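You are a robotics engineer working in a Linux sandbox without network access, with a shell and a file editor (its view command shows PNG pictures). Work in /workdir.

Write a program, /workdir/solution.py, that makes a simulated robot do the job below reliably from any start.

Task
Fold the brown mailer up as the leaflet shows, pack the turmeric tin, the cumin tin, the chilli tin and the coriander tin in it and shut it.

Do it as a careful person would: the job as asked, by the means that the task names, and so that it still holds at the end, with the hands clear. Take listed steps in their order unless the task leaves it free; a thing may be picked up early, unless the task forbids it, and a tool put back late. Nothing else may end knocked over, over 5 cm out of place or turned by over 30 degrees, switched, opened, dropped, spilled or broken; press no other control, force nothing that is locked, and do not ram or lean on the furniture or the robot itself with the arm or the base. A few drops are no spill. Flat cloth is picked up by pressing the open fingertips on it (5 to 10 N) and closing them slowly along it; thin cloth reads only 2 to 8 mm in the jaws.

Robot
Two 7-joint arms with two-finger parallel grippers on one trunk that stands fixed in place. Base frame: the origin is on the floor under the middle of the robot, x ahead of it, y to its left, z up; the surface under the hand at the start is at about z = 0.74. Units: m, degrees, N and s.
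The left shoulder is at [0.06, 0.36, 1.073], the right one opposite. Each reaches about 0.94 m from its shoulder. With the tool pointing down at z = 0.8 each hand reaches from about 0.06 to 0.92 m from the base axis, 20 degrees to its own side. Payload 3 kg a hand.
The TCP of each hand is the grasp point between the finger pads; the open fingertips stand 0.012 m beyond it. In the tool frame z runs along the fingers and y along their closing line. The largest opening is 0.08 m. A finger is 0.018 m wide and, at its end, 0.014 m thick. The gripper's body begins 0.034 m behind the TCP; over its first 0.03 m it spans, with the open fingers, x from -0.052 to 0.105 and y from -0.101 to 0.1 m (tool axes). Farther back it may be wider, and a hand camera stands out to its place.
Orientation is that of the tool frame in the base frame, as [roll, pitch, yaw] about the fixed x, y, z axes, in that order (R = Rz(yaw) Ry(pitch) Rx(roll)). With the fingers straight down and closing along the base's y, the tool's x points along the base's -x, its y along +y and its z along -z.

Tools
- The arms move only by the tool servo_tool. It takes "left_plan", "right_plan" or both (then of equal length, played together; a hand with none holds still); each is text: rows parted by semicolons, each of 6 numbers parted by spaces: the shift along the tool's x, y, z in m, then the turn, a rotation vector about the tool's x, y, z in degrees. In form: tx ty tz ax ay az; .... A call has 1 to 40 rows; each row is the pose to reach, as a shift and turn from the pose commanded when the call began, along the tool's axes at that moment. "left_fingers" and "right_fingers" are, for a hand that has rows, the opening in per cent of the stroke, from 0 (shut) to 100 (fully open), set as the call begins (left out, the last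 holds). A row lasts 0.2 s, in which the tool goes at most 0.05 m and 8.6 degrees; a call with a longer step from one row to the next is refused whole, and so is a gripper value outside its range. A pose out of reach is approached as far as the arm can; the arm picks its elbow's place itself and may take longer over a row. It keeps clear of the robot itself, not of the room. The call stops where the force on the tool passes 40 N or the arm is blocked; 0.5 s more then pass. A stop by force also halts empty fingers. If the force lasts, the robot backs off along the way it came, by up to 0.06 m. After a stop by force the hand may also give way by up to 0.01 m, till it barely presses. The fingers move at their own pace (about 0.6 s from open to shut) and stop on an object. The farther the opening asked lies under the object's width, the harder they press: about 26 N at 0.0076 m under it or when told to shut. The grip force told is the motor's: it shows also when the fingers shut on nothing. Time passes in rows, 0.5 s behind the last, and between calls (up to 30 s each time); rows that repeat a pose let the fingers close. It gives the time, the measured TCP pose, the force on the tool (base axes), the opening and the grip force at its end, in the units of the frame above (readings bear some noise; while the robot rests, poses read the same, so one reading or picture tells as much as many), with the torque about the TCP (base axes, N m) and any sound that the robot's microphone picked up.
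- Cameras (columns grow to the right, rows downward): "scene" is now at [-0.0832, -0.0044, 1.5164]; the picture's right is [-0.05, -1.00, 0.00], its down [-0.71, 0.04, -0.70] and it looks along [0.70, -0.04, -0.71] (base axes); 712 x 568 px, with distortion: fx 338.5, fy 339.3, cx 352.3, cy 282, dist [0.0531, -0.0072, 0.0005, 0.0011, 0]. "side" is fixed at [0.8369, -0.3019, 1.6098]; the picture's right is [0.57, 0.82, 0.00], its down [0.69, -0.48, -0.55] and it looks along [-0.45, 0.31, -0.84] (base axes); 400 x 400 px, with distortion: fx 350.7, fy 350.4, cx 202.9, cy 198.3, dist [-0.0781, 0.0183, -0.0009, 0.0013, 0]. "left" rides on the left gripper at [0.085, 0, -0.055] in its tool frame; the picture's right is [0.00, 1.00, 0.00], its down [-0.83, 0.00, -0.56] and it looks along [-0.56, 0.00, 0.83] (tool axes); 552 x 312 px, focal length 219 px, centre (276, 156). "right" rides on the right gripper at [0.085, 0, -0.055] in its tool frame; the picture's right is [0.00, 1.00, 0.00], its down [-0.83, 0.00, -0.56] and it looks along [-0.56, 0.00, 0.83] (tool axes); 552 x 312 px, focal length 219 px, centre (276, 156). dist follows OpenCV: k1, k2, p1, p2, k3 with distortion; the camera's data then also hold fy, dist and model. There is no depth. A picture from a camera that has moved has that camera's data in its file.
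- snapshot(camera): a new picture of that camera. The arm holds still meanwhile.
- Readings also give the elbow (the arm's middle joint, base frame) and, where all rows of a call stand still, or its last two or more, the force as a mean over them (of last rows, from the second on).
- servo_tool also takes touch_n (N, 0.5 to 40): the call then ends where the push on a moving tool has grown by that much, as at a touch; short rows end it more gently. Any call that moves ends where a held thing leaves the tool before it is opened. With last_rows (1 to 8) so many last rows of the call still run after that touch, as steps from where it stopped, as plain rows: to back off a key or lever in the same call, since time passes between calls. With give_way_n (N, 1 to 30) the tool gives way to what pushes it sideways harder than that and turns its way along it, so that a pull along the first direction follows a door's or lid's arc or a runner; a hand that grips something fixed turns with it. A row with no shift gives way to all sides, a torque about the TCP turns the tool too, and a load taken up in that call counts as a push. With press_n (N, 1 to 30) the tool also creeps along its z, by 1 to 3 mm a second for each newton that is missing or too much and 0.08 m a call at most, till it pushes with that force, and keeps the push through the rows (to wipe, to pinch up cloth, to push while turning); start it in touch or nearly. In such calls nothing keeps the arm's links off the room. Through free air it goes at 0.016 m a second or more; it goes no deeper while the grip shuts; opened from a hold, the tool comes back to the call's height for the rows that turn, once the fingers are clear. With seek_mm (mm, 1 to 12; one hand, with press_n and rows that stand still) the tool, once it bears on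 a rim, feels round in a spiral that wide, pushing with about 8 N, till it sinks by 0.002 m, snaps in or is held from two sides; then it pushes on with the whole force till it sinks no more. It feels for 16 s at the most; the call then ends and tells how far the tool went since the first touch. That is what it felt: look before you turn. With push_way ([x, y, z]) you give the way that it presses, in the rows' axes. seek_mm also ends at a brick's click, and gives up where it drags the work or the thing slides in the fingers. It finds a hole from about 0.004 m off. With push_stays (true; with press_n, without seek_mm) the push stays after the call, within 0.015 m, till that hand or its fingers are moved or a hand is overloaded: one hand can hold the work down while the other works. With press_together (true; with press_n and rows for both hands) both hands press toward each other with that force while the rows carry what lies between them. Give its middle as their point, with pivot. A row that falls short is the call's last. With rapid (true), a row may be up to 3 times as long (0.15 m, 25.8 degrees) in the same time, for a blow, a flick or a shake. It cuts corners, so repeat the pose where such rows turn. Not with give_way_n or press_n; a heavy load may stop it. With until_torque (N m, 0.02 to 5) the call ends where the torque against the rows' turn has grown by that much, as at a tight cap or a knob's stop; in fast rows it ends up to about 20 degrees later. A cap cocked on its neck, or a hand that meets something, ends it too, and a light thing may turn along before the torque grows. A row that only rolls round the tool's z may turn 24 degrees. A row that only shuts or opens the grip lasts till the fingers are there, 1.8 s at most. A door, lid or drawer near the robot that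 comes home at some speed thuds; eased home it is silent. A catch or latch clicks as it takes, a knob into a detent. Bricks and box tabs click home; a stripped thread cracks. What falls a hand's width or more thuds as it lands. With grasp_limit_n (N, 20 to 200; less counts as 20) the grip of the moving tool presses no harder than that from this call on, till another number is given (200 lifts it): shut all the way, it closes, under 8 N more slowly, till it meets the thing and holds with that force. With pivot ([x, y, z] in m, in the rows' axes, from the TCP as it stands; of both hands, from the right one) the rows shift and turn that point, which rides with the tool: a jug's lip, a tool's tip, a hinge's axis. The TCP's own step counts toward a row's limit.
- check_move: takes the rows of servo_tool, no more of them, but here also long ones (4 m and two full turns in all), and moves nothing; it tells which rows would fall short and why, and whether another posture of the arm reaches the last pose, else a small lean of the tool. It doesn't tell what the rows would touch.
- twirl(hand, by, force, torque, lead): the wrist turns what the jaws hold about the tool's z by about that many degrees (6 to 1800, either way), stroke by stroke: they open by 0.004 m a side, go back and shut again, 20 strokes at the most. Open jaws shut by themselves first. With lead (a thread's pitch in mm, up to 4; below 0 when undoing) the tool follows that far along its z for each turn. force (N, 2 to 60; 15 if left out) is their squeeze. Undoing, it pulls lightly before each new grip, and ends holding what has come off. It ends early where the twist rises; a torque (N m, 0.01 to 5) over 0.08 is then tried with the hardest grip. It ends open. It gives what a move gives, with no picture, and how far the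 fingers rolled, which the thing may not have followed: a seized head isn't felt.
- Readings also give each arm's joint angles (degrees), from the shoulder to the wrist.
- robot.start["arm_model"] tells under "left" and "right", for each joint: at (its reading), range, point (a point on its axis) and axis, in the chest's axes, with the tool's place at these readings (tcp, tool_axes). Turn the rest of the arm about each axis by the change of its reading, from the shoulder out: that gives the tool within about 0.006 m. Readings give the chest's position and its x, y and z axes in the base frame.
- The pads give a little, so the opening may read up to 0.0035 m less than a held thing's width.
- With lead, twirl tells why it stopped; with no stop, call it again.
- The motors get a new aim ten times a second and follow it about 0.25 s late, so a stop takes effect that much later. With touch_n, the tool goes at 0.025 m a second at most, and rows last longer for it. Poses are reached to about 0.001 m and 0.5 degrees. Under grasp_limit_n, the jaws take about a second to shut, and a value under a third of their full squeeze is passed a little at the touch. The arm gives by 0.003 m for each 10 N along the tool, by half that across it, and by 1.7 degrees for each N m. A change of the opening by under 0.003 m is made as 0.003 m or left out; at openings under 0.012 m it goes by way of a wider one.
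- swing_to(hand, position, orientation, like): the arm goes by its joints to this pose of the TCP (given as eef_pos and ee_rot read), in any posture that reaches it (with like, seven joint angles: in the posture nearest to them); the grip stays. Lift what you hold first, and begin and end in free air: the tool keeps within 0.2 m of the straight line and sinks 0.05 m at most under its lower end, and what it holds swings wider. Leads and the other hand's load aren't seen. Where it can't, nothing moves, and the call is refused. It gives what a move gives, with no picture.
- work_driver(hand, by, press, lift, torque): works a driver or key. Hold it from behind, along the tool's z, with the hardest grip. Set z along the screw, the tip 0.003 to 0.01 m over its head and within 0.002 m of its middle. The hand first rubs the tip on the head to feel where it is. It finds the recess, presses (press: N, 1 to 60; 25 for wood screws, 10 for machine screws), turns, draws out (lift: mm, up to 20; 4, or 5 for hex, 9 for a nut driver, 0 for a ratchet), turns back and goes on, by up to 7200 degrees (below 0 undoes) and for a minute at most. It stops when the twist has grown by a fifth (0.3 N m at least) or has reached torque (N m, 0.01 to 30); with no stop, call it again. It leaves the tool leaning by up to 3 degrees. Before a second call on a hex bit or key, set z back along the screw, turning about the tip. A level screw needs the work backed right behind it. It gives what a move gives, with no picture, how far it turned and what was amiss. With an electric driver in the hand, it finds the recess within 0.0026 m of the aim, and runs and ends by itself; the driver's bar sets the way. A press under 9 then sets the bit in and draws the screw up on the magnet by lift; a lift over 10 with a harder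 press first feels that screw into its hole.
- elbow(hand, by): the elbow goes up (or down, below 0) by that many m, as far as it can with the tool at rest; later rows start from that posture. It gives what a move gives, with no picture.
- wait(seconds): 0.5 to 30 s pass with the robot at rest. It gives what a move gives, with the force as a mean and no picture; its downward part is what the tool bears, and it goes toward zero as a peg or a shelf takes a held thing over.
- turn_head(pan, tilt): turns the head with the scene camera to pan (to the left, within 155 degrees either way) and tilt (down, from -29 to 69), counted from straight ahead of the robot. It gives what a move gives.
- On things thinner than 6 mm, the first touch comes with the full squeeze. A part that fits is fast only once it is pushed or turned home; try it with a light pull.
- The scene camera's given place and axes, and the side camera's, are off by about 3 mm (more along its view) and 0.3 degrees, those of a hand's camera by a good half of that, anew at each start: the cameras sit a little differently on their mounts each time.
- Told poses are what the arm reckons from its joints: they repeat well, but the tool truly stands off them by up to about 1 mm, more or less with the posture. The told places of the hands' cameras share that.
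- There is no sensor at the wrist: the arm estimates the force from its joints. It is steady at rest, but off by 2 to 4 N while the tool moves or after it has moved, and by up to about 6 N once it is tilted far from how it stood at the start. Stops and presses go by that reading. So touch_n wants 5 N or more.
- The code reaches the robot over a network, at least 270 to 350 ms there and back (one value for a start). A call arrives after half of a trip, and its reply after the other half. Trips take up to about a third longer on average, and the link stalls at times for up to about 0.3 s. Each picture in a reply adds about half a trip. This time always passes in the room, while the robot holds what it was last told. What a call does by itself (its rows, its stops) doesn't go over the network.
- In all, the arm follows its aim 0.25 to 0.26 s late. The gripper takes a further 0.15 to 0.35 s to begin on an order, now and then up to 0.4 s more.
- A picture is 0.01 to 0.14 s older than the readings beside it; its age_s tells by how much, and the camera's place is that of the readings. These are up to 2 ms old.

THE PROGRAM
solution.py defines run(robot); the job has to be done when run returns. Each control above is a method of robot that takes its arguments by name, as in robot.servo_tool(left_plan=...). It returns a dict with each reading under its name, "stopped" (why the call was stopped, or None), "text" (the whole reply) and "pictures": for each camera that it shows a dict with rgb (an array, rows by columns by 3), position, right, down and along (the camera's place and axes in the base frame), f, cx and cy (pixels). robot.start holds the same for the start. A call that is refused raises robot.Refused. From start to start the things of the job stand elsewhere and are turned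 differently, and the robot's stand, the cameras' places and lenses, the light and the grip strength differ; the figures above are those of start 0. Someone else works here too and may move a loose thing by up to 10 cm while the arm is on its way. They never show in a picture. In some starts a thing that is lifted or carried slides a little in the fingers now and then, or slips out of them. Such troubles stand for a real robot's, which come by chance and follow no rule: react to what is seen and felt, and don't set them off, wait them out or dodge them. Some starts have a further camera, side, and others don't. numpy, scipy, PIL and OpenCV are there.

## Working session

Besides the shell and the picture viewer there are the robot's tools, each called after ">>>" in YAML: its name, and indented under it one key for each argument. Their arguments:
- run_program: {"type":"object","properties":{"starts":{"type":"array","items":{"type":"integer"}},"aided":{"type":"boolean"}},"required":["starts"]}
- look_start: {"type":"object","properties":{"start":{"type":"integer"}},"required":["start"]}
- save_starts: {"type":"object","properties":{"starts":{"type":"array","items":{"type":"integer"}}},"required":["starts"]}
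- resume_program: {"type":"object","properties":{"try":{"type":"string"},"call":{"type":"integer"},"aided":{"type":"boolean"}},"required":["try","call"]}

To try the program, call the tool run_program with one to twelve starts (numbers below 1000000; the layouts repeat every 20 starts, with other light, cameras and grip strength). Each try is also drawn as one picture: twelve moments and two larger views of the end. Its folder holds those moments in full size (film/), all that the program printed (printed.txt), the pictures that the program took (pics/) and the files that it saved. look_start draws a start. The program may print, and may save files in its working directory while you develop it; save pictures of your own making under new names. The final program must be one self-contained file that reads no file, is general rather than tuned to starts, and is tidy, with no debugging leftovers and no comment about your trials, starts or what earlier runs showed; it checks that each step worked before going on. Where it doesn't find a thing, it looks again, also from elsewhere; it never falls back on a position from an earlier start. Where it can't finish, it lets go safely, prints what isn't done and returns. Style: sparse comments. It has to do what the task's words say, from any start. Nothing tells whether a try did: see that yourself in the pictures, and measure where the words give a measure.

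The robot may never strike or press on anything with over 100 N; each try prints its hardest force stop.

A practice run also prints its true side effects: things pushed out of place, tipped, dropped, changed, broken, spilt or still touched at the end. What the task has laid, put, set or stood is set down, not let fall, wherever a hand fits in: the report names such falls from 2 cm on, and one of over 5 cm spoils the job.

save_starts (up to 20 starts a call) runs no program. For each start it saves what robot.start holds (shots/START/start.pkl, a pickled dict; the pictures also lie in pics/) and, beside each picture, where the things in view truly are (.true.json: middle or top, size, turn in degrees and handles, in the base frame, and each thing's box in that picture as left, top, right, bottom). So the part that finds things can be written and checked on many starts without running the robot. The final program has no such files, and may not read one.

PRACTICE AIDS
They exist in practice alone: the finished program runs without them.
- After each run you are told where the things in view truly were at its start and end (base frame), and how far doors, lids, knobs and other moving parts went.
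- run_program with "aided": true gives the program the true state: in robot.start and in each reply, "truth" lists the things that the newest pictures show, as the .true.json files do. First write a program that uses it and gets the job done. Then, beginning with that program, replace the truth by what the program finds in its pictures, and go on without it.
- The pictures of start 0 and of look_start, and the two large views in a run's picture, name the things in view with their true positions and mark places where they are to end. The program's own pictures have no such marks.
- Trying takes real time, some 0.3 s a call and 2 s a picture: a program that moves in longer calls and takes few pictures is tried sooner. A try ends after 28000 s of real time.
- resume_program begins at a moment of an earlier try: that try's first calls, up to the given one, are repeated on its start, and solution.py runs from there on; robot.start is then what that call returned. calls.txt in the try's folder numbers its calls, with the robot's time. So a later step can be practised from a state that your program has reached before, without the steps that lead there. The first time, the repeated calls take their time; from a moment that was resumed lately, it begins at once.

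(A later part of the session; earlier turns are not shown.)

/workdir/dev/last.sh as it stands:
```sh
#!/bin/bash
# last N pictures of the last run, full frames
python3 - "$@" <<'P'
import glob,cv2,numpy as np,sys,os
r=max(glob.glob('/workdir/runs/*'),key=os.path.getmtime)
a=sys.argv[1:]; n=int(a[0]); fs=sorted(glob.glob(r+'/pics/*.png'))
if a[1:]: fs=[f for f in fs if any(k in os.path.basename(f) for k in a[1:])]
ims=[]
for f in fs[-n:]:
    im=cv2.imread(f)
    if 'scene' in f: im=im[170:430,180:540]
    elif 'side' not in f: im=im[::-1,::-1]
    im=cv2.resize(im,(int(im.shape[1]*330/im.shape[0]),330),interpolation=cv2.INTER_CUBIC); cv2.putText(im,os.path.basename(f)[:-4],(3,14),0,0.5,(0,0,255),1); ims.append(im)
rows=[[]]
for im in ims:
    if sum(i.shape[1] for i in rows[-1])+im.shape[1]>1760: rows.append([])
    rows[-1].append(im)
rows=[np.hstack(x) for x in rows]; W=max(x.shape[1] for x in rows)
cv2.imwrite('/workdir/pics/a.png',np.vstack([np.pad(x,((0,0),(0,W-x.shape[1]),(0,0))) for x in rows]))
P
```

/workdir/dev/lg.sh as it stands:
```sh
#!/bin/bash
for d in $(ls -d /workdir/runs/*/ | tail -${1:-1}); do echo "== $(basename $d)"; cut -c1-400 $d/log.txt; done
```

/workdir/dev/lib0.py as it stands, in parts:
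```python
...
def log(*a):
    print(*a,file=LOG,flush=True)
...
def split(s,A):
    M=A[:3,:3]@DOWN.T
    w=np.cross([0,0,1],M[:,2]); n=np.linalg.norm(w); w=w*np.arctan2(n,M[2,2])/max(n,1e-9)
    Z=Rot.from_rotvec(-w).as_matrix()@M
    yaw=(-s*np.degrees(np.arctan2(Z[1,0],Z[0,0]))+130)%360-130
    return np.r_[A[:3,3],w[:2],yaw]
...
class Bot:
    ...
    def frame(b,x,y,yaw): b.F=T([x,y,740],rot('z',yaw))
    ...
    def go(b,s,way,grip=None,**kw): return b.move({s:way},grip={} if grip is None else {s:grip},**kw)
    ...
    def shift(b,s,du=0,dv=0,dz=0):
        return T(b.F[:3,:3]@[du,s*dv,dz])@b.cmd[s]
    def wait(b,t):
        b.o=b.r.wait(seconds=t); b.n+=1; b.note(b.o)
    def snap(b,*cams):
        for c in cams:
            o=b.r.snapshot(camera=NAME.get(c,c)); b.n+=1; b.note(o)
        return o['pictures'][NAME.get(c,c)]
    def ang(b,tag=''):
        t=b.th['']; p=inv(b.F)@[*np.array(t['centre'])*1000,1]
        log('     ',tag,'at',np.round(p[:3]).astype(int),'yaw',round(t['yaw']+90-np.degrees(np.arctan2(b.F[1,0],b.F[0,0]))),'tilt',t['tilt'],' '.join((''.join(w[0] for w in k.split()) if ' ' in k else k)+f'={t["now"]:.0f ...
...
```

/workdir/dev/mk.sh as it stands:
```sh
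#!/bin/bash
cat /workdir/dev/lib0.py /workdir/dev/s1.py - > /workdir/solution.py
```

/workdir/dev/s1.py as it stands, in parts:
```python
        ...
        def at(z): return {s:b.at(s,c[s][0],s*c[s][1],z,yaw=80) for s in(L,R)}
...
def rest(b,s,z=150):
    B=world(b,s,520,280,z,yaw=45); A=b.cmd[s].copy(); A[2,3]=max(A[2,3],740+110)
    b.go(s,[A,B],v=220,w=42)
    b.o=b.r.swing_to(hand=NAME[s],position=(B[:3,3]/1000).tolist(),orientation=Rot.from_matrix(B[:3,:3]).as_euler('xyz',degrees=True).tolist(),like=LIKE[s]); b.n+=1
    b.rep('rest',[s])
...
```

>>> resume_program:
  try: "040_start8"
  call: 214
  aided: true

```text
start 8: the program ran to its end; ended at 526 s after 17 calls; force stops 0; side effects: kit right inner is still touched; kit flap is still touched; picture: runs/041_start8/film.png
truly, at the start (base frame, m): brown mailer middle [0.36, -0.059, 0.741], turned -74.0 degrees; turmeric tin middle [0.498, 0.28, 0.753], turned 157.0 degrees; brown mailer inside top [0.363, -0.058, 0.743], turned -74.0 degrees; cumin tin middle [0.472, 0.191, 0.753], turned 104.0 degrees; chilli tin middle [0.506, -0.215, 0.753], turned -12.0 degrees; coriander tin middle [0.645, -0.335, 0.753], turned -128.0 degrees; brown mailer left lid wing middle [0.488, 0.083, 0.741], turned to 0.0 degrees (shut 90.0, open 0.0); brown mailer left back ear middle [0.406, 0.072, 0.741], turned to 0.0 degrees (shut 90.0, open 0.0); brown mailer tuck flap middle [0.589, 0.005, 0.741], turned to -0.0 degrees (shut 90.0, open 0.0); brown mailer right inner wall middle [0.409, -0.235, 0.741], turned to 0.0 degrees (shut 90.0, open 0.0); leaflet middle [0.735, -0.014, 0.887], turned -89.0 degrees; brown mailer lid middle [0.515, -0.016, 0.741], turned to -0.0 degrees (shut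 90.0, open 0.0); brown mailer left inner wall middle [0.311, 0.116, 0.741], turned to 0.0 degrees (shut 90.0, open 0.0); brown mailer right wall top middle [0.401, -0.205, 0.741], turned to 0.0 degrees (shut 90.0, open 0.0); brown mailer left wall top middle [0.319, 0.087, 0.741], turned to 0.0 degrees (shut 90.0, open 0.0); brown mailer right back ear middle [0.467, -0.147, 0.741], turned to 0.0 degrees (shut 90.0, open 0.0)
truly, at the end (base frame, m): brown mailer middle [0.499, -0.006, 0.741], turned -88.0 degrees; turmeric tin middle [0.609, 0.29, 0.753], turned -158.0 degrees; brown mailer inside top [0.503, -0.006, 0.743], turned -88.0 degrees; cumin tin middle [0.57, 0.195, 0.753], turned 102.0 degrees; chilli tin middle [0.58, -0.289, 0.753], turned -27.0 degrees; coriander tin middle [0.645, -0.335, 0.753], turned -128.0 degrees; brown mailer right inner wall middle [0.502, -0.083, 0.775], turned to 87.1 degrees (shut 90.0, open 0.0); brown mailer right outer wall middle [0.502, -0.1, 0.769], turned to 87.7 degrees (shut 90.0, open 0.0); brown mailer right front ear middle [0.47, -0.097, 0.769], turned to 89.2 degrees (shut 90.0, open 0.0); brown mailer right wall top middle [0.502, -0.098, 0.798], turned to 68.1 degrees (shut 90.0, open 0.0); brown mailer right back ear middle [0.532, -0.095, 0.767], turned to 89.4 degrees (shut 90.0, open 0.0); brown mailer tuck flap middle [0.534, -0.005, 0.924], turned to 1.7 degrees (shut 90.0, open 0.0); brown mailer left lid wing middle [0.54, 0.098, 0.849], turned to 0.6 degrees (shut 90.0, open 0.0); brown mailer right lid wing middle [0.548, -0.106, 0.849], turned to 0.2 degrees (shut 90.0, open 0.0); brown mailer front wall middle [0.443, -0.008, 0.769], turned to 86.6 degrees (shut 90.0, open 0.0); brown mailer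 back wall middle [0.552, -0.004, 0.769], turned to 91.5 degrees (shut 90.0, open 0.0)
truly, parts that move: brown mailer left lid wing turns from 90 (shut) to 0 (open) degrees: 0 at the start, 0 to 0.6 on the way, 0.6 at the end; brown mailer left back ear turns from 90 (shut) to 0 (open) degrees: 0 at the start, -1.2 to 0 on the way, -1.2 at the end; brown mailer tuck flap turns from 90 (shut) to 0 (open) degrees: -0 at the start, -0 to 3.7 on the way, 1.7 at the end; brown mailer right inner wall turns from 90 (shut) to 0 (open) degrees: 0 at the start, 0 to 110.5 on the way, 87.1 at the end; brown mailer lid turns from 90 (shut) to 0 (open) degrees: -0 at the start, -0 to 6.3 on the way, 5.9 at the end; brown mailer left inner wall turns from 90 (shut) to 0 (open) degrees: 0 at the start, 0 to 0.1 on the way, 0.1 at the end; brown mailer right wall top turns from 90 (shut) to 0 (open) degrees: 0 at the start, 0 to 94 on the way, 68.1 at the end; brown mailer left wall top turns from 90 (shut) to 0 (open) degrees: 0 at the start, -0.1 to 0 on the way, -0.1 at the end
```

```bash
cd /workdir; dev/lg.sh
```

```text
== 041_start8
[1] pull t=509 r F[-1 -3 12] w9.1  
       at [0 0 2] yaw 1 tilt 0 fw=87 lid=6 rbe=90 rfe=90 riw=110 row=90 rwt=70 tf=2
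[]
[3] pull t=510 r F[-2 -3 17] w9.1  
       at [0 0 2] yaw 1 tilt 0 fw=87 lid=6 rbe=90 rfe=90 riw=110 row=90 rwt=70 tf=2
[]
[5] pull t=512 r F[-4 -5 21] w9.1  
       at [0 0 2] yaw 1 tilt 0 fw=87 lid=6 rbe=90 rfe=90 riw=110 row=90 rwt=70 tf=2
[]
[7] pull t=514 r F[-5 -6 27] w9.1 ERR[0.1 0.1 7.9] 0.2  
       at [0 0 2] yaw 1 tilt 0 fw=87 lid=6 rbe=90 rfe=90 riw=110 row=90 rwt=70 tf=2
[]
[10] open t=518 r F[0 0 1] w12.5  
       at [-1 -2  2] yaw 2 tilt 0 fw=87 lid=6 rbe=90 rfe=90 riw=105 row=90 rwt=70 tf=2
[]
[12] open t=520 r F[0 0 1] w15.9  
       at [-1 -3  2] yaw 2 tilt 0 fw=87 lid=6 rbe=90 rfe=89 riw=100 row=89 rwt=70 tf=2
[]
[14] open t=523 r F[0 0 1] w20.0  
       at [-1 -5  2] yaw 2 tilt 0 fw=87 lid=6 rbe=89 rfe=89 riw=94 row=89 rwt=70 tf=2
[]
[16] open t=526 r F[0 0 2] w30.2  
       at [-1 -6  1] yaw 2 tilt 0 bw=92 fw=87 lid=6? rbe=89 rfe=89 riw=87 row=88 rwt=68 tf=2
[]
```

```bash
cd /workdir
dev/mk.sh <<'E'
def main(b):
    b.frame(500,0,0)
    def tell(): log([l for l in b.o['text'].split('\n') if not l.startswith(('time','left_','right','chest','head'))])
    b.go(R,b.at(R,-8,90,22),grip=12.6,hold=3,tag='open'); b.snap(R); b.ang()
    for z in (14,11,9,7):
        b.go(R,b.at(R,-8,90,z),v=4,tag=f'z{z}'); b.snap(R); b.ang(); tell()
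    b.go(R,b.cmd[R],grip=0,hold=4,tag='shut'); b.snap(R); b.ang(); tell()
    b.go(R,b.at(R,-8,90,20),grip=20,v=20,hold=3,tag='open'); b.snap(R); b.ang()
E
```

```text
(no output)
```

>>> resume_program:
  try: "040_start8"
  call: 214
  aided: true

```text
start 8: the program ran to its end; ended at 525 s after 14 calls; force stops 0; side effects: kit flap is still touched; picture: runs/042_start8/film.png
truly, at the start (base frame, m): brown mailer middle [0.36, -0.059, 0.741], turned -74.0 degrees; turmeric tin middle [0.498, 0.28, 0.753], turned 157.0 degrees; brown mailer inside top [0.363, -0.058, 0.743], turned -74.0 degrees; cumin tin middle [0.472, 0.191, 0.753], turned 104.0 degrees; chilli tin middle [0.506, -0.215, 0.753], turned -12.0 degrees; coriander tin middle [0.645, -0.335, 0.753], turned -128.0 degrees; brown mailer left lid wing middle [0.488, 0.083, 0.741], turned to 0.0 degrees (shut 90.0, open 0.0); brown mailer left back ear middle [0.406, 0.072, 0.741], turned to 0.0 degrees (shut 90.0, open 0.0); brown mailer tuck flap middle [0.589, 0.005, 0.741], turned to -0.0 degrees (shut 90.0, open 0.0); brown mailer right inner wall middle [0.409, -0.235, 0.741], turned to 0.0 degrees (shut 90.0, open 0.0); leaflet middle [0.735, -0.014, 0.887], turned -89.0 degrees; brown mailer lid middle [0.515, -0.016, 0.741], turned to -0.0 degrees (shut 90.0, open 0.0); brown mailer left inner wall middle [0.311, 0.116, 0.741], turned to 0.0 degrees (shut 90.0, open 0.0); brown mailer right wall top middle [0.401, -0.205, 0.741], turned to 0.0 degrees (shut 90.0, open 0.0); brown mailer left wall top middle [0.319, 0.087, 0.741], turned to 0.0 degrees (shut 90.0, open 0.0); brown mailer right back ear middle [0.467, -0.147, 0.741], turned to 0.0 degrees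 (shut 90.0, open 0.0)
truly, at the end (base frame, m): brown mailer middle [0.498, 0.0, 0.741], turned -88.0 degrees; turmeric tin middle [0.609, 0.29, 0.753], turned -158.0 degrees; brown mailer inside top [0.502, 0.0, 0.743], turned -88.0 degrees; cumin tin middle [0.57, 0.195, 0.753], turned 102.0 degrees; chilli tin middle [0.58, -0.289, 0.753], turned -27.0 degrees; coriander tin middle [0.645, -0.335, 0.753], turned -128.0 degrees; brown mailer right inner wall middle [0.502, -0.086, 0.772], turned to 108.9 degrees (shut 90.0, open 0.0); brown mailer right outer wall middle [0.502, -0.093, 0.769], turned to 89.8 degrees (shut 90.0, open 0.0); brown mailer right front ear middle [0.47, -0.091, 0.769], turned to 89.5 degrees (shut 90.0, open 0.0); brown mailer right wall top middle [0.502, -0.09, 0.798], turned to 69.5 degrees (shut 90.0, open 0.0); brown mailer tuck flap middle [0.534, 0.001, 0.924], turned to 1.7 degrees (shut 90.0, open 0.0); brown mailer left lid wing middle [0.54, 0.104, 0.849], turned to 0.6 degrees (shut 90.0, open 0.0); brown mailer right lid wing middle [0.548, -0.1, 0.849], turned to 0.2 degrees (shut 90.0, open 0.0); brown mailer front wall middle [0.443, -0.002, 0.769], turned to 86.6 degrees (shut 90.0, open 0.0); brown mailer lid middle [0.544, 0.002, 0.849], turned to 5.7 degrees (shut 90.0, open 0.0); brown mailer back wall middle [0.552, 0.002, 0.769], turned to 91.6 degrees (shut 90.0, open 0.0)
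truly, parts that move: brown mailer left lid wing turns from 90 (shut) to 0 (open) degrees: 0 at the start, 0 to 0.6 on the way, 0.6 at the end; brown mailer left back ear turns from 90 (shut) to 0 (open) degrees: 0 at the start, 0 to 0 on the way, 0 at the end; brown mailer tuck flap turns from 90 (shut) to 0 (open) degrees: -0 at the start, -0 to 1.9 on the way, 1.7 at the end; brown mailer right inner wall turns from 90 (shut) to 0 (open) degrees: 0 at the start, 0 to 110.4 on the way, 108.9 at the end; brown mailer lid turns from 90 (shut) to 0 (open) degrees: -0 at the start, -0 to 6.3 on the way, 5.7 at the end; brown mailer left inner wall turns from 90 (shut) to 0 (open) degrees: 0 at the start, 0 to 0 on the way, 0 at the end; brown mailer right wall top turns from 90 (shut) to 0 (open) degrees: 0 at the start, 0 to 70.6 on the way, 69.5 at the end; brown mailer left wall top turns from 90 (shut) to 0 (open) degrees: 0 at the start, 0 to 0 on the way, 0 at the end
```

```bash
cd /workdir; dev/lg.sh; dev/last.sh 3 right
```

```text
== 042_start8
[1] open t=509 r F[ 0 -2  1] w12.7  
       at [-1 -1  1] yaw 2 tilt 0 bw=92 fw=87 lid=6 rfe=90 riw=105 row=90 rwt=70 tf=2
[3] z14 t=512 r F[2 0 6] w13.3  
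       at [-2 -1  1] yaw 2 tilt 0 bw=92 fw=87 lid=6 rfe=90 riw=105 row=90 rwt=70 tf=2
[]
[5] z11 t=515 r F[-1 -3 12] w13.3  
       at [-2 -1  1] yaw 2 tilt 0 bw=92 fw=87 lid=6 rfe=90 riw=105 row=90 rwt=70 tf=2
[]
[7] z9 t=517 r F[-1 -4 16] w13.3  
       at [-2 -1  1] yaw 2 tilt 0 bw=92 fw=87 lid=6 rfe=90 riw=105 row=90 rwt=70 tf=2
[]
[9] z7 t=519 r F[-3 -5 22] w13.3  
       at [-2 -1  1] yaw 2 tilt 0 bw=92 fw=87 lid=6 rfe=90 riw=105 row=90 rwt=71 tf=2
[]
[11] shut t=521 r F[-1 -6 22] w10.9  
       at [-1  0  1] yaw 2 tilt 0 bw=92 fw=87 lid=6 rfe=90 riw=108 row=90 rwt=70 tf=2
[]
[13] open t=524 r F[ 1 -1 -1] w20.8  
       at [-2  0  1] yaw 2 tilt 0 bw=92 fw=87 lid=6 rfe=90 riw=109 row=90 rwt=70 tf=2
```

View /workdir/pics/a.png

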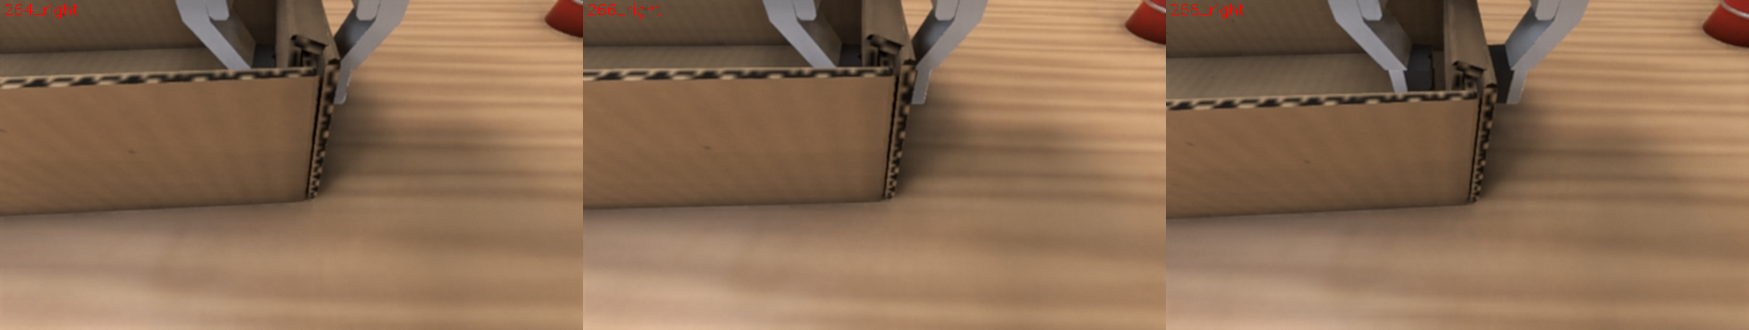

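```bash
cd /workdir; dev/mk.sh <<'E'
def main(b):
    b.frame(498,0,2)
    b.go(R,b.shift(R,dz=70),grip=30); rest(b,R); b.snap('scene'); b.ang()
    b.go(L,[b.shift(L,du=45),b.shift(L,du=45,dz=70),b.at(L,-30,60,245,yaw=90)],v=100); b.snap('scene','side'); b.ang()
    b.go(L,b.at(L,-56,-35,75,yaw=70,out=10),grip=80); b.snap(L); b.ang()
    b.go(L,b.at(L,-56,-50,62,yaw=90,out=25),grip=80); b.snap(L); b.ang()
    b.wait(30); b.snap(L); b.ang()
    log(b.last)
E
tail -2 runs/042_start8/calls.txt
```

```text
227 524.2 s servo_tool
228 524.6 s snapshot
```

>>> resume_program:
  try: "042_start8"
  call: 228
  aided: true

```text
start 8: the program ran to its end; ended at 572 s after 13 calls; force stops 0; side effects: none; picture: runs/043_start8/film.png
truly, at the start (base frame, m): brown mailer middle [0.36, -0.059, 0.741], turned -74.0 degrees; turmeric tin middle [0.498, 0.28, 0.753], turned 157.0 degrees; brown mailer inside top [0.363, -0.058, 0.743], turned -74.0 degrees; cumin tin middle [0.472, 0.191, 0.753], turned 104.0 degrees; chilli tin middle [0.506, -0.215, 0.753], turned -12.0 degrees; coriander tin middle [0.645, -0.335, 0.753], turned -128.0 degrees; brown mailer left lid wing middle [0.488, 0.083, 0.741], turned to 0.0 degrees (shut 90.0, open 0.0); brown mailer left back ear middle [0.406, 0.072, 0.741], turned to 0.0 degrees (shut 90.0, open 0.0); brown mailer tuck flap middle [0.589, 0.005, 0.741], turned to -0.0 degrees (shut 90.0, open 0.0); brown mailer right inner wall middle [0.409, -0.235, 0.741], turned to 0.0 degrees (shut 90.0, open 0.0); leaflet middle [0.735, -0.014, 0.887], turned -89.0 degrees; brown mailer lid middle [0.515, -0.016, 0.741], turned to -0.0 degrees (shut 90.0, open 0.0); brown mailer left inner wall middle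 [0.311, 0.116, 0.741], turned to 0.0 degrees (shut 90.0, open 0.0); brown mailer right wall top middle [0.401, -0.205, 0.741], turned to 0.0 degrees (shut 90.0, open 0.0); brown mailer left wall top middle [0.319, 0.087, 0.741], turned to 0.0 degrees (shut 90.0, open 0.0); brown mailer right back ear middle [0.467, -0.147, 0.741], turned to 0.0 degrees (shut 90.0, open 0.0)
truly, at the end (base frame, m): brown mailer middle [0.499, -0.002, 0.741], turned -83.0 degrees; turmeric tin middle [0.609, 0.29, 0.753], turned -158.0 degrees; brown mailer inside top [0.503, -0.001, 0.743], turned -83.0 degrees; cumin tin middle [0.57, 0.195, 0.753], turned 102.0 degrees; chilli tin middle [0.58, -0.289, 0.753], turned -27.0 degrees; coriander tin middle [0.645, -0.335, 0.753], turned -128.0 degrees; brown mailer front wall middle [0.444, -0.009, 0.769], turned to 86.6 degrees (shut 90.0, open 0.0); brown mailer right front ear middle [0.479, -0.096, 0.769], turned to 87.6 degrees (shut 90.0, open 0.0); brown mailer right inner wall middle [0.512, -0.101, 0.799], turned to 62.1 degrees (shut 90.0, open 0.0); brown mailer right outer wall middle [0.514, -0.111, 0.763], turned to 51.6 degrees (shut 90.0, open 0.0); brown mailer right wall top middle [0.516, -0.127, 0.788], turned to 50.2 degrees (shut 90.0, open 0.0); brown mailer right back ear middle [0.547, -0.091, 0.771], turned to 79.1 degrees (shut 90.0, open 0.0); brown mailer back wall middle [0.557, 0.006, 0.769], turned to 80.4 degrees (shut 90.0, open 0.0); brown mailer lid middle [0.567, 0.007, 0.848], turned to 4.5 degrees (shut 90.0, open 0.0); brown mailer right lid wing middle [0.58, -0.094, 0.849], turned to 0.1 degrees (shut 90.0, open 0.0); brown mailer left front ear middle [0.426, 0.103, 0.767], turned to -8.3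 degrees (shut 90.0, open 0.0)
truly, parts that move: brown mailer left lid wing turns from 90 (shut) to 0 (open) degrees: 0 at the start, 0 to 0.6 on the way, 0.6 at the end; brown mailer left back ear turns from 90 (shut) to 0 (open) degrees: 0 at the start, -1.2 to 0 on the way, -1.2 at the end; brown mailer tuck flap turns from 90 (shut) to 0 (open) degrees: -0 at the start, -0 to 1.9 on the way, 1.5 at the end; brown mailer right inner wall turns from 90 (shut) to 0 (open) degrees: 0 at the start, 0 to 110.4 on the way, 62.1 at the end; brown mailer lid turns from 90 (shut) to 0 (open) degrees: -0 at the start, -0 to 6.3 on the way, 4.5 at the end; brown mailer left inner wall turns from 90 (shut) to 0 (open) degrees: 0 at the start, 0 to 0 on the way, 0 at the end; brown mailer right wall top turns from 90 (shut) to 0 (open) degrees: 0 at the start, 0 to 70.6 on the way, 50.2 at the end; brown mailer left wall top turns from 90 (shut) to 0 (open) degrees: 0 at the start, 0 to 0 on the way, 0 at the end
```

```bash
cd /workdir; dev/lg.sh; python3 - <<'E'
import glob,cv2,numpy as np
fs=sorted(glob.glob('runs/043*/pics/*left.png'))[-3:-1]
ims=[cv2.resize(cv2.imread(f)[::-1,::-1][0:200,126:426],None,fx=3,fy=3,interpolation=cv2.INTER_CUBIC) for f in fs]
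cv2.imwrite('pics/a.png',(np.clip(np.hstack(ims)/180.,0,1)**.8*255).astype(np.uint8))
E
python3 -c "
import re;s=open('/workdir/runs/043_start8/log.txt').read().split('\n')[-2];print(s[:1800])"
```

```text
== 043_start8
[3] rest t=530 r F[ 0 -1 -1] w29.6  
       at [ 1 -2  1] yaw 5 tilt 0 bw=92 fw=87 lid=4 rfe=90? riw=64 row=90? rwt=66 tf=2
       at [ 1 -2  1] yaw 5 tilt 0 bw=92? fw=87 lfe=-8 lid=4 rfe=88 riw=62 row=52 rwt=50 tf=2
       at [ 1 -2  1] yaw 5 tilt 0 bw=80 fw=87 lfe=-8 lid=4 rbe=79 rfe=88 riw=62 row=52 rwt=50 tf=2?
       at [ 1 -2  1] yaw 5 tilt 0 bw=80 fw=87 lfe=-8 lid=4 rbe=79 rfe=88 riw=62 row=52 rwt=50 tf=2?
       at [ 1 -2  1] yaw 5 tilt 0 bw=80 fw=87 lfe=-8 lid=4 rbe=79 rfe=88 riw=62 row=52 rwt=50 tf=2?
{'': {'name': 'brown mailer', 'centre': [0.499, -0.002, 0.741], 'size': [0.186, 0.108, 0.003], 'yaw': -83.0, 'tilt': 0, 'foot_top_z': [0.74, 0.743]}, 'turmeric tin': {'name': 'turmeric tin', 'centre': [0.609, 0.29, 0.753], 'size': [0.04, 0.04, 0.026], 'yaw': -158.0, 'tilt': 0, 'foot_top_z': [0.74, 0.766]}, 'inside': {'name': 'brown mailer inside', 'top': [0.503, -0.001, 0.743], 'size': [0.142, 0.0
{'': {'name': 'brown mailer', 'centre': [0.499, -0.002, 0.741], 'size': [0.186, 0.108, 0.003], 'yaw': -83.0, 'tilt': 0, 'foot_top_z': [0.74, 0.743]}, 'turmeric tin': {'name': 'turmeric tin', 'centre': [0.609, 0.29, 0.753], 'size': [0.04, 0.04, 0.026], 'yaw': -158.0, 'tilt': 0, 'foot_top_z': [0.74, 0.766]}, 'inside': {'name': 'brown mailer inside', 'top': [0.503, -0.001, 0.743], 'size': [0.142, 0.081], 'yaw': -83.0}, 'cumin tin': {'name': 'cumin tin', 'centre': [0.57, 0.195, 0.753], 'size': [0.04, 0.04, 0.026], 'yaw': 102.0, 'tilt': 0, 'foot_top_z': [0.74, 0.766]}, 'chilli tin': {'name': 'chilli tin', 'centre': [0.58, -0.289, 0.753], 'size': [0.04, 0.04,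 0.026], 'yaw': -27.0, 'tilt': 0, 'foot_top_z': [0.74, 0.766]}, 'coriander tin': {'name': 'coriander tin', 'centre': [0.645, -0.335, 0.753], 'size': [0.04, 0.04, 0.026], 'yaw': -128.0, 'tilt': 0, 'foot_top_z': [0.74, 0.766]}, 'front wall': {'name': 'brown mailer front wall', 'centre': [0.444, -0.009, 0.769], 'moves': 'turns', 'axis': [-0.13, 0.99, 0.0], 'pivot': [0.446, -0.009, 0.741], 'now': 86.6, 'shut_open': [90.0, 0.0]}, 'right front ear': {'name': 'brown mailer right front ear', 'centre': [0.479, -0.096, 0.769], 'handles': [[0.498, -0.094, 0.766]], 'moves': 'turns', 'axis': [-0.06, -0.01, 1.0], 'pivot': [0.456, -0.098, 0.77], 'now': 87.6, 'shut_open': [90.0, 0.0]}, 'right inner wall': {'name': 'brown mailer right inner wall', 'centre': [0.512, -0.101, 0.799], 'handles': [[0.51, -0.083, 0.804]], 'moves': 'turns', 'axis': [-0.99, -0.13, 0.0], 'pivot': [0.516, -0.127, 0.791], 'now': 62.1, 'shut_open': [90.0, 0.0]}, 'right outer wall': {'name': 'brown mailer right outer wall', 'centre': [0.514, -0.111, 0.763], 'moves': 'turns', 'axis': [-0.99, -0.13, 0.0], 'pivot': [0.511, -0.094, 0.741], 'now': 51.6, 'shut_open': [90.0,
```

View /workdir/pics/a.png

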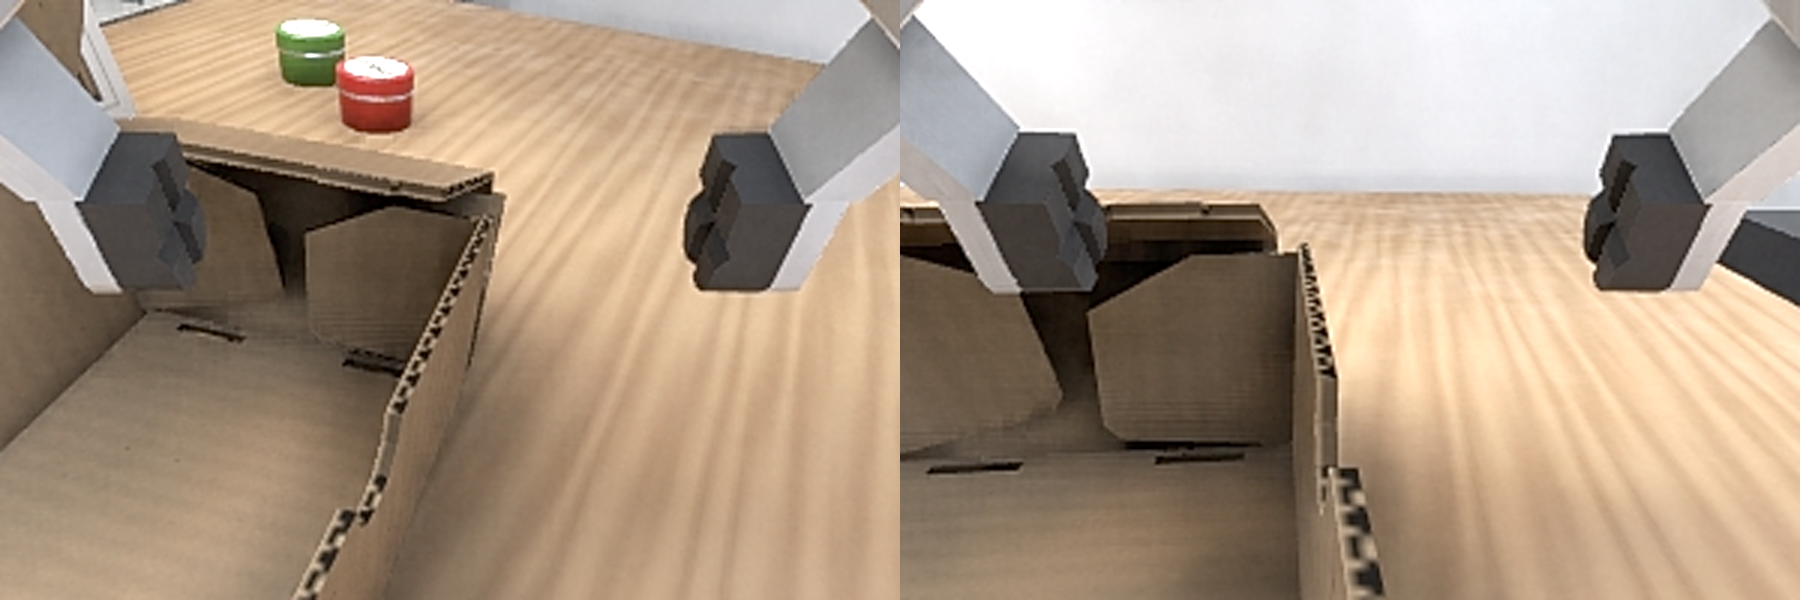

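```bash
cd /workdir
dev/mk.sh <<'E'
def main(b):
    b.frame(499,0,1)
    def tell(): log([l for l in b.o['text'].split('\n') if not l.startswith(('time','left_','right_','right joints','chest','head pan'))])
    for z in (16,12):
        b.go(R,b.at(R,-8,86,z),v=6,tag=f'z{z}'); b.snap(R); b.ang(); tell()
    b.go(R,b.at(R,-8,90,12),grip=10,hold=4,tag='ten'); tell(); b.snap(R); b.ang()
    for z in (10,8):
        b.go(R,b.at(R,-8,90,z),v=4,tag=f'z{z}'); tell(); b.snap(R); b.ang()
    b.go(R,b.cmd[R],grip=0,hold=4,tag='shut'); tell(); b.snap(R); b.ang()
    b.go(R,b.at(R,-8,90,20),grip=24,v=20,hold=3,tag='open'); b.snap(R); b.ang()
E
sed -n 208,212p runs/040_start8/calls.txt
```

```text
208 500.3 s snapshot
209 502.1 s servo_tool
210 502.4 s snapshot
211 504.2 s servo_tool
212 504.6 s snapshot
```

>>> resume_program:
  try: "040_start8"
  call: 210
  aided: true

```text
start 8: the program ran to its end; ended at 520 s after 14 calls; force stops 0; side effects: kit right side is still touched; kit right inner is still touched; kit flap is still touched; picture: runs/044_start8/film.png
truly, at the start (base frame, m): brown mailer middle [0.36, -0.059, 0.741], turned -74.0 degrees; turmeric tin middle [0.498, 0.28, 0.753], turned 157.0 degrees; brown mailer inside top [0.363, -0.058, 0.743], turned -74.0 degrees; cumin tin middle [0.472, 0.191, 0.753], turned 104.0 degrees; chilli tin middle [0.506, -0.215, 0.753], turned -12.0 degrees; coriander tin middle [0.645, -0.335, 0.753], turned -128.0 degrees; brown mailer left lid wing middle [0.488, 0.083, 0.741], turned to 0.0 degrees (shut 90.0, open 0.0); brown mailer left back ear middle [0.406, 0.072, 0.741], turned to 0.0 degrees (shut 90.0, open 0.0); brown mailer tuck flap middle [0.589, 0.005, 0.741], turned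 to -0.0 degrees (shut 90.0, open 0.0); brown mailer right inner wall middle [0.409, -0.235, 0.741], turned to 0.0 degrees (shut 90.0, open 0.0); leaflet middle [0.735, -0.014, 0.887], turned -89.0 degrees; brown mailer lid middle [0.515, -0.016, 0.741], turned to -0.0 degrees (shut 90.0, open 0.0); brown mailer left inner wall middle [0.311, 0.116, 0.741], turned to 0.0 degrees (shut 90.0, open 0.0); brown mailer right wall top middle [0.401, -0.205, 0.741], turned to 0.0 degrees (shut 90.0, open 0.0); brown mailer left wall top middle [0.319, 0.087, 0.741], turned to 0.0 degrees (shut 90.0, open 0.0); brown mailer right back ear middle [0.467, -0.147, 0.741], turned to 0.0 degrees (shut 90.0, open 0.0)
truly, at the end (base frame, m): brown mailer middle [0.499, -0.006, 0.745], turned -87.0 degrees; turmeric tin middle [0.609, 0.29, 0.753], turned -158.0 degrees; brown mailer inside top [0.503, -0.006, 0.746], turned -87.0 degrees; cumin tin middle [0.57, 0.195, 0.753], turned 102.0 degrees; chilli tin middle [0.58, -0.289, 0.753], turned -27.0 degrees; coriander tin middle [0.645, -0.335, 0.753], turned -128.0 degrees; brown mailer right inner wall middle [0.503, -0.085, 0.777], turned to 80.6 degrees (shut 90.0, open 0.0); brown mailer right outer wall middle [0.503, -0.099, 0.775], turned to 88.7 degrees (shut 90.0, open 0.0); brown mailer right front ear middle [0.471, -0.097, 0.775], turned to 89.3 degrees (shut 90.0, open 0.0); brown mailer right wall top middle [0.503, -0.095, 0.803], turned to 83.1 degrees (shut 90.0, open 0.0); brown mailer right back ear middle [0.533, -0.094, 0.773], turned to 89.4 degrees (shut 90.0, open 0.0); brown mailer tuck flap middle [0.533, 0.001, 0.927], turned to 1.6 degrees (shut 90.0, open 0.0); brown mailer left lid wing middle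 [0.539, 0.101, 0.85], turned to 0.6 degrees (shut 90.0, open 0.0); brown mailer front wall middle [0.443, -0.008, 0.771], turned to 86.7 degrees (shut 90.0, open 0.0); brown mailer lid middle [0.544, -0.001, 0.852], turned to 5.8 degrees (shut 90.0, open 0.0); brown mailer right lid wing middle [0.549, -0.102, 0.856], turned to 0.2 degrees (shut 90.0, open 0.0)
truly, parts that move: brown mailer left lid wing turns from 90 (shut) to 0 (open) degrees: 0 at the start, 0 to 0.6 on the way, 0.6 at the end; brown mailer left back ear turns from 90 (shut) to 0 (open) degrees: 0 at the start, -1.2 to 0 on the way, -1.2 at the end; brown mailer tuck flap turns from 90 (shut) to 0 (open) degrees: -0 at the start, -0 to 3.7 on the way, 1.6 at the end; brown mailer right inner wall turns from 90 (shut) to 0 (open) degrees: 0 at the start, 0 to 85.6 on the way, 80.6 at the end; brown mailer lid turns from 90 (shut) to 0 (open) degrees: -0 at the start, -0 to 6.3 on the way, 5.8 at the end; brown mailer left inner wall turns from 90 (shut) to 0 (open) degrees: 0 at the start, 0 to 0.1 on the way, 0.1 at the end; brown mailer right wall top turns from 90 (shut) to 0 (open) degrees: 0 at the start, 0 to 94.4 on the way, 83.1 at the end; brown mailer left wall top turns from 90 (shut) to 0 (open) degrees: 0 at the start, -0.1 to 0 on the way, -0.1 at the end
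```

```bash
cd /workdir; dev/lg.sh
```

```text
== 044_start8
[1] z16 t=505 r F[-1  0 11] w22.9  
       at [-2  0  1] yaw 2 tilt 0 fw=87 lid=5 rbe=89 rfe=89 riw=67 row=89 rwt=94 tf=2
[]
[3] z12 t=508 r F[-1  0  2] w23.9  
       at [-1 -2  1] yaw 2 tilt 0 fw=87 lid=6 rbe=89 rfe=89 riw=77 row=89 rwt=87 tf=2
[]
[5] ten t=510 r F[1 3 3] w20.5  
[]
       at [ 0 -3  2] yaw 1 tilt 0 fw=87 lid=6 rbe=89 rfe=89 riw=83 row=89 rwt=84 tf=2
[7] z10 t=512 r F[0 3 5] w20.5  
[]
       at [ 0 -3  1] yaw 1 tilt 0 fw=87 lid=6 rbe=89 rfe=89 riw=83 row=89 rwt=83 tf=2
[9] z8 t=514 r F[1 2 9] w20.3  
[]
       at [ 1 -3  1] yaw 1 tilt 0 fw=87 lid=6 rbe=89 rfe=89 riw=84 row=89 rwt=83 tf=2
[11] shut t=516 r F[ 1 -3 10] w19.8  
[]
       at [ 1 -4  1] yaw 1 tilt 0 fw=87 lid=6 rbe=89 rfe=89 riw=86 row=89 rwt=82 tf=2
[13] open t=520 r F[ 2 -1  0] w22.9  
       at [ 0 -6  5] yaw 2 tilt 2 fw=87 lid=6 rbe=89 rfe=89 riw=81 row=89 rwt=83 tf=2
```

```bash
cd /workdir
dev/mk.sh <<'E'
def main(b):
    b.frame(500,0,0)
    def tell(): log([l for l in b.o['text'].split('\n') if not l.startswith(('time','left_','right_','right joints','chest','head pan'))])
    b.go(R,b.at(R,-8,90,22),grip=13,hold=2,tag='open')
    b.go(R,b.at(R,-8,90,18),grip=9.8,hold=4,tag='ten'); tell(); b.snap(R); b.ang()
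    for z in (14,11,8,6):
        b.go(R,b.at(R,-8,90,z),v=4,tag=f'z{z}'); tell(); b.snap(R); b.ang()
    b.go(R,b.cmd[R],grip=0,hold=4,tag='shut'); tell(); b.snap(R); b.ang()
    b.go(R,b.at(R,-8,90,20),grip=24,v=20,hold=3,tag='open'); b.snap(R); b.ang()
    b.wait(20); b.snap(R); b.ang()
E
```

```text
(no output)
```

>>> resume_program:
  try: "040_start8"
  call: 214
  aided: true

```text
start 8: the program ran to its end; ended at 551 s after 19 calls; force stops 0; side effects: kit right side is still touched; kit right inner is still touched; kit flap is still touched; picture: runs/045_start8/film.png
truly, at the start (base frame, m): brown mailer middle [0.36, -0.059, 0.741], turned -74.0 degrees; turmeric tin middle [0.498, 0.28, 0.753], turned 157.0 degrees; brown mailer inside top [0.363, -0.058, 0.743], turned -74.0 degrees; cumin tin middle [0.472, 0.191, 0.753], turned 104.0 degrees; chilli tin middle [0.506, -0.215, 0.753], turned -12.0 degrees; coriander tin middle [0.645, -0.335, 0.753], turned -128.0 degrees; brown mailer left lid wing middle [0.488, 0.083, 0.741], turned to 0.0 degrees (shut 90.0, open 0.0); brown mailer left back ear middle [0.406, 0.072, 0.741], turned to 0.0 degrees (shut 90.0, open 0.0); brown mailer tuck flap middle [0.589, 0.005, 0.741], turned to -0.0 degrees (shut 90.0, open 0.0); brown mailer right inner wall middle [0.409, -0.235, 0.741], turned to 0.0 degrees (shut 90.0, open 0.0); leaflet middle [0.735, -0.014, 0.887], turned -89.0 degrees; brown mailer lid middle [0.515, -0.016, 0.741], turned to -0.0 degrees (shut 90.0, open 0.0); brown mailer left inner wall middle [0.311, 0.116, 0.741], turned to 0.0 degrees (shut 90.0, open 0.0); brown mailer right wall top middle [0.401, -0.205, 0.741], turned to 0.0 degrees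 (shut 90.0, open 0.0); brown mailer left wall top middle [0.319, 0.087, 0.741], turned to 0.0 degrees (shut 90.0, open 0.0); brown mailer right back ear middle [0.467, -0.147, 0.741], turned to 0.0 degrees (shut 90.0, open 0.0)
truly, at the end (base frame, m): brown mailer middle [0.499, -0.005, 0.741], turned -87.0 degrees; turmeric tin middle [0.609, 0.29, 0.753], turned -158.0 degrees; brown mailer inside top [0.503, -0.005, 0.743], turned -87.0 degrees; cumin tin middle [0.57, 0.195, 0.753], turned 102.0 degrees; chilli tin middle [0.58, -0.289, 0.753], turned -27.0 degrees; coriander tin middle [0.645, -0.335, 0.753], turned -128.0 degrees; brown mailer right inner wall middle [0.503, -0.084, 0.774], turned to 92.0 degrees (shut 90.0, open 0.0); brown mailer right outer wall middle [0.504, -0.099, 0.769], turned to 88.3 degrees (shut 90.0, open 0.0); brown mailer right front ear middle [0.471, -0.097, 0.769], turned to 89.3 degrees (shut 90.0, open 0.0); brown mailer right wall top middle [0.503, -0.097, 0.798], turned to 68.5 degrees (shut 90.0, open 0.0); brown mailer tuck flap middle [0.535, -0.004, 0.924], turned to 1.7 degrees (shut 90.0, open 0.0); brown mailer left lid wing middle [0.539, 0.099, 0.849], turned to 0.6 degrees (shut 90.0, open 0.0); brown mailer front wall middle [0.443, -0.008, 0.769], turned to 86.6 degrees (shut 90.0, open 0.0); brown mailer right lid wing middle [0.55, -0.105, 0.849], turned to 0.2 degrees (shut 90.0, open 0.0); brown mailer lid middle [0.545, -0.003, 0.849], turned to 5.4 degrees (shut 90.0, open 0.0); brown mailer back wall middle [0.552, -0.003, 0.769], turned to 91.5 degrees (shut 90.0, open 0.0)
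truly, parts that move: brown mailer left lid wing turns from 90 (shut) to 0 (open) degrees: 0 at the start, 0 to 0.6 on the way, 0.6 at the end; brown mailer left back ear turns from 90 (shut) to 0 (open) degrees: 0 at the start, 0 to 0 on the way, 0 at the end; brown mailer tuck flap turns from 90 (shut) to 0 (open) degrees: -0 at the start, -0 to 2.1 on the way, 1.7 at the end; brown mailer right inner wall turns from 90 (shut) to 0 (open) degrees: 0 at the start, 0 to 110.5 on the way, 92 at the end; brown mailer lid turns from 90 (shut) to 0 (open) degrees: -0 at the start, -0 to 6.6 on the way, 5.4 at the end; brown mailer left inner wall turns from 90 (shut) to 0 (open) degrees: 0 at the start, 0 to 0 on the way, 0 at the end; brown mailer right wall top turns from 90 (shut) to 0 (open) degrees: 0 at the start, 0 to 70.5 on the way, 68.5 at the end; brown mailer left wall top turns from 90 (shut) to 0 (open) degrees: 0 at the start, 0 to 0 on the way, 0 at the end
```

```bash
cd /workdir; dev/lg.sh
```

```text
== 045_start8
[1] open t=509 r F[ 1 -5  4] w12.0  
[2] ten t=511 r F[-1  0  4] w13.3 stopped in row 5 (right hand): the held thing left the tool; the commanded pose is now the 
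[3] ten t=512 r F[1 0 0] w9.9 stopped in row 4 (right hand): the held thing left the tool; the commanded pose is now the 
[4] ten t=514 r F[ 1 -1 -1] w9.9  
[]
       at [0 0 3] yaw 2 tilt 1 bw=92 fw=87 lid=6 rfe=90 riw=110 row=90 rwt=70 tf=2
[6] z14 t=516 r F[ 0 -1  5] w9.9  
[]
       at [0 0 1] yaw 2 tilt 0 bw=92 fw=87 lid=6 rfe=90 riw=110 row=90 rwt=70 tf=2
[8] z11 t=518 r F[ 0 -1  7] w9.9  
[]
       at [0 0 1] yaw 2 tilt 0 bw=92 fw=87 lid=6 rfe=90 riw=110 row=90 rwt=70 tf=2
[10] z8 t=521 r F[ 0 -3 13] w9.9  
[]
       at [0 0 1] yaw 2 tilt 0 bw=92 fw=87 lid=6 rfe=90 riw=110 row=90 rwt=70 tf=2
[12] z6 t=523 r F[-2 -4 18] w9.9 ERR[ 0.5 -0.3  7.1] 0.5  
[]
       at [0 0 1] yaw 2 tilt 0 bw=92 fw=87 lid=6 rfe=90 riw=110 row=90 rwt=70 tf=2
[14] shut t=526 r F[-2 -5 18] w9.4  
[]
       at [0 1 1] yaw 2 tilt 0 bw=92 fw=87 lid=7 rfe=90 riw=110 row=90 rwt=70 tf=2
[16] open t=528 r F[ 0  0 -1] w24.2  
       at [-1  1  1] yaw 2 tilt 0 bw=92 fw=87 lid=6 rfe=90 riw=107 row=90 rwt=70 tf=2
       at [-1 -5  1] yaw 3 tilt 0 bw=92 fw=87 lid=5 rfe=89 riw=92 row=88 rwt=68 tf=2
```

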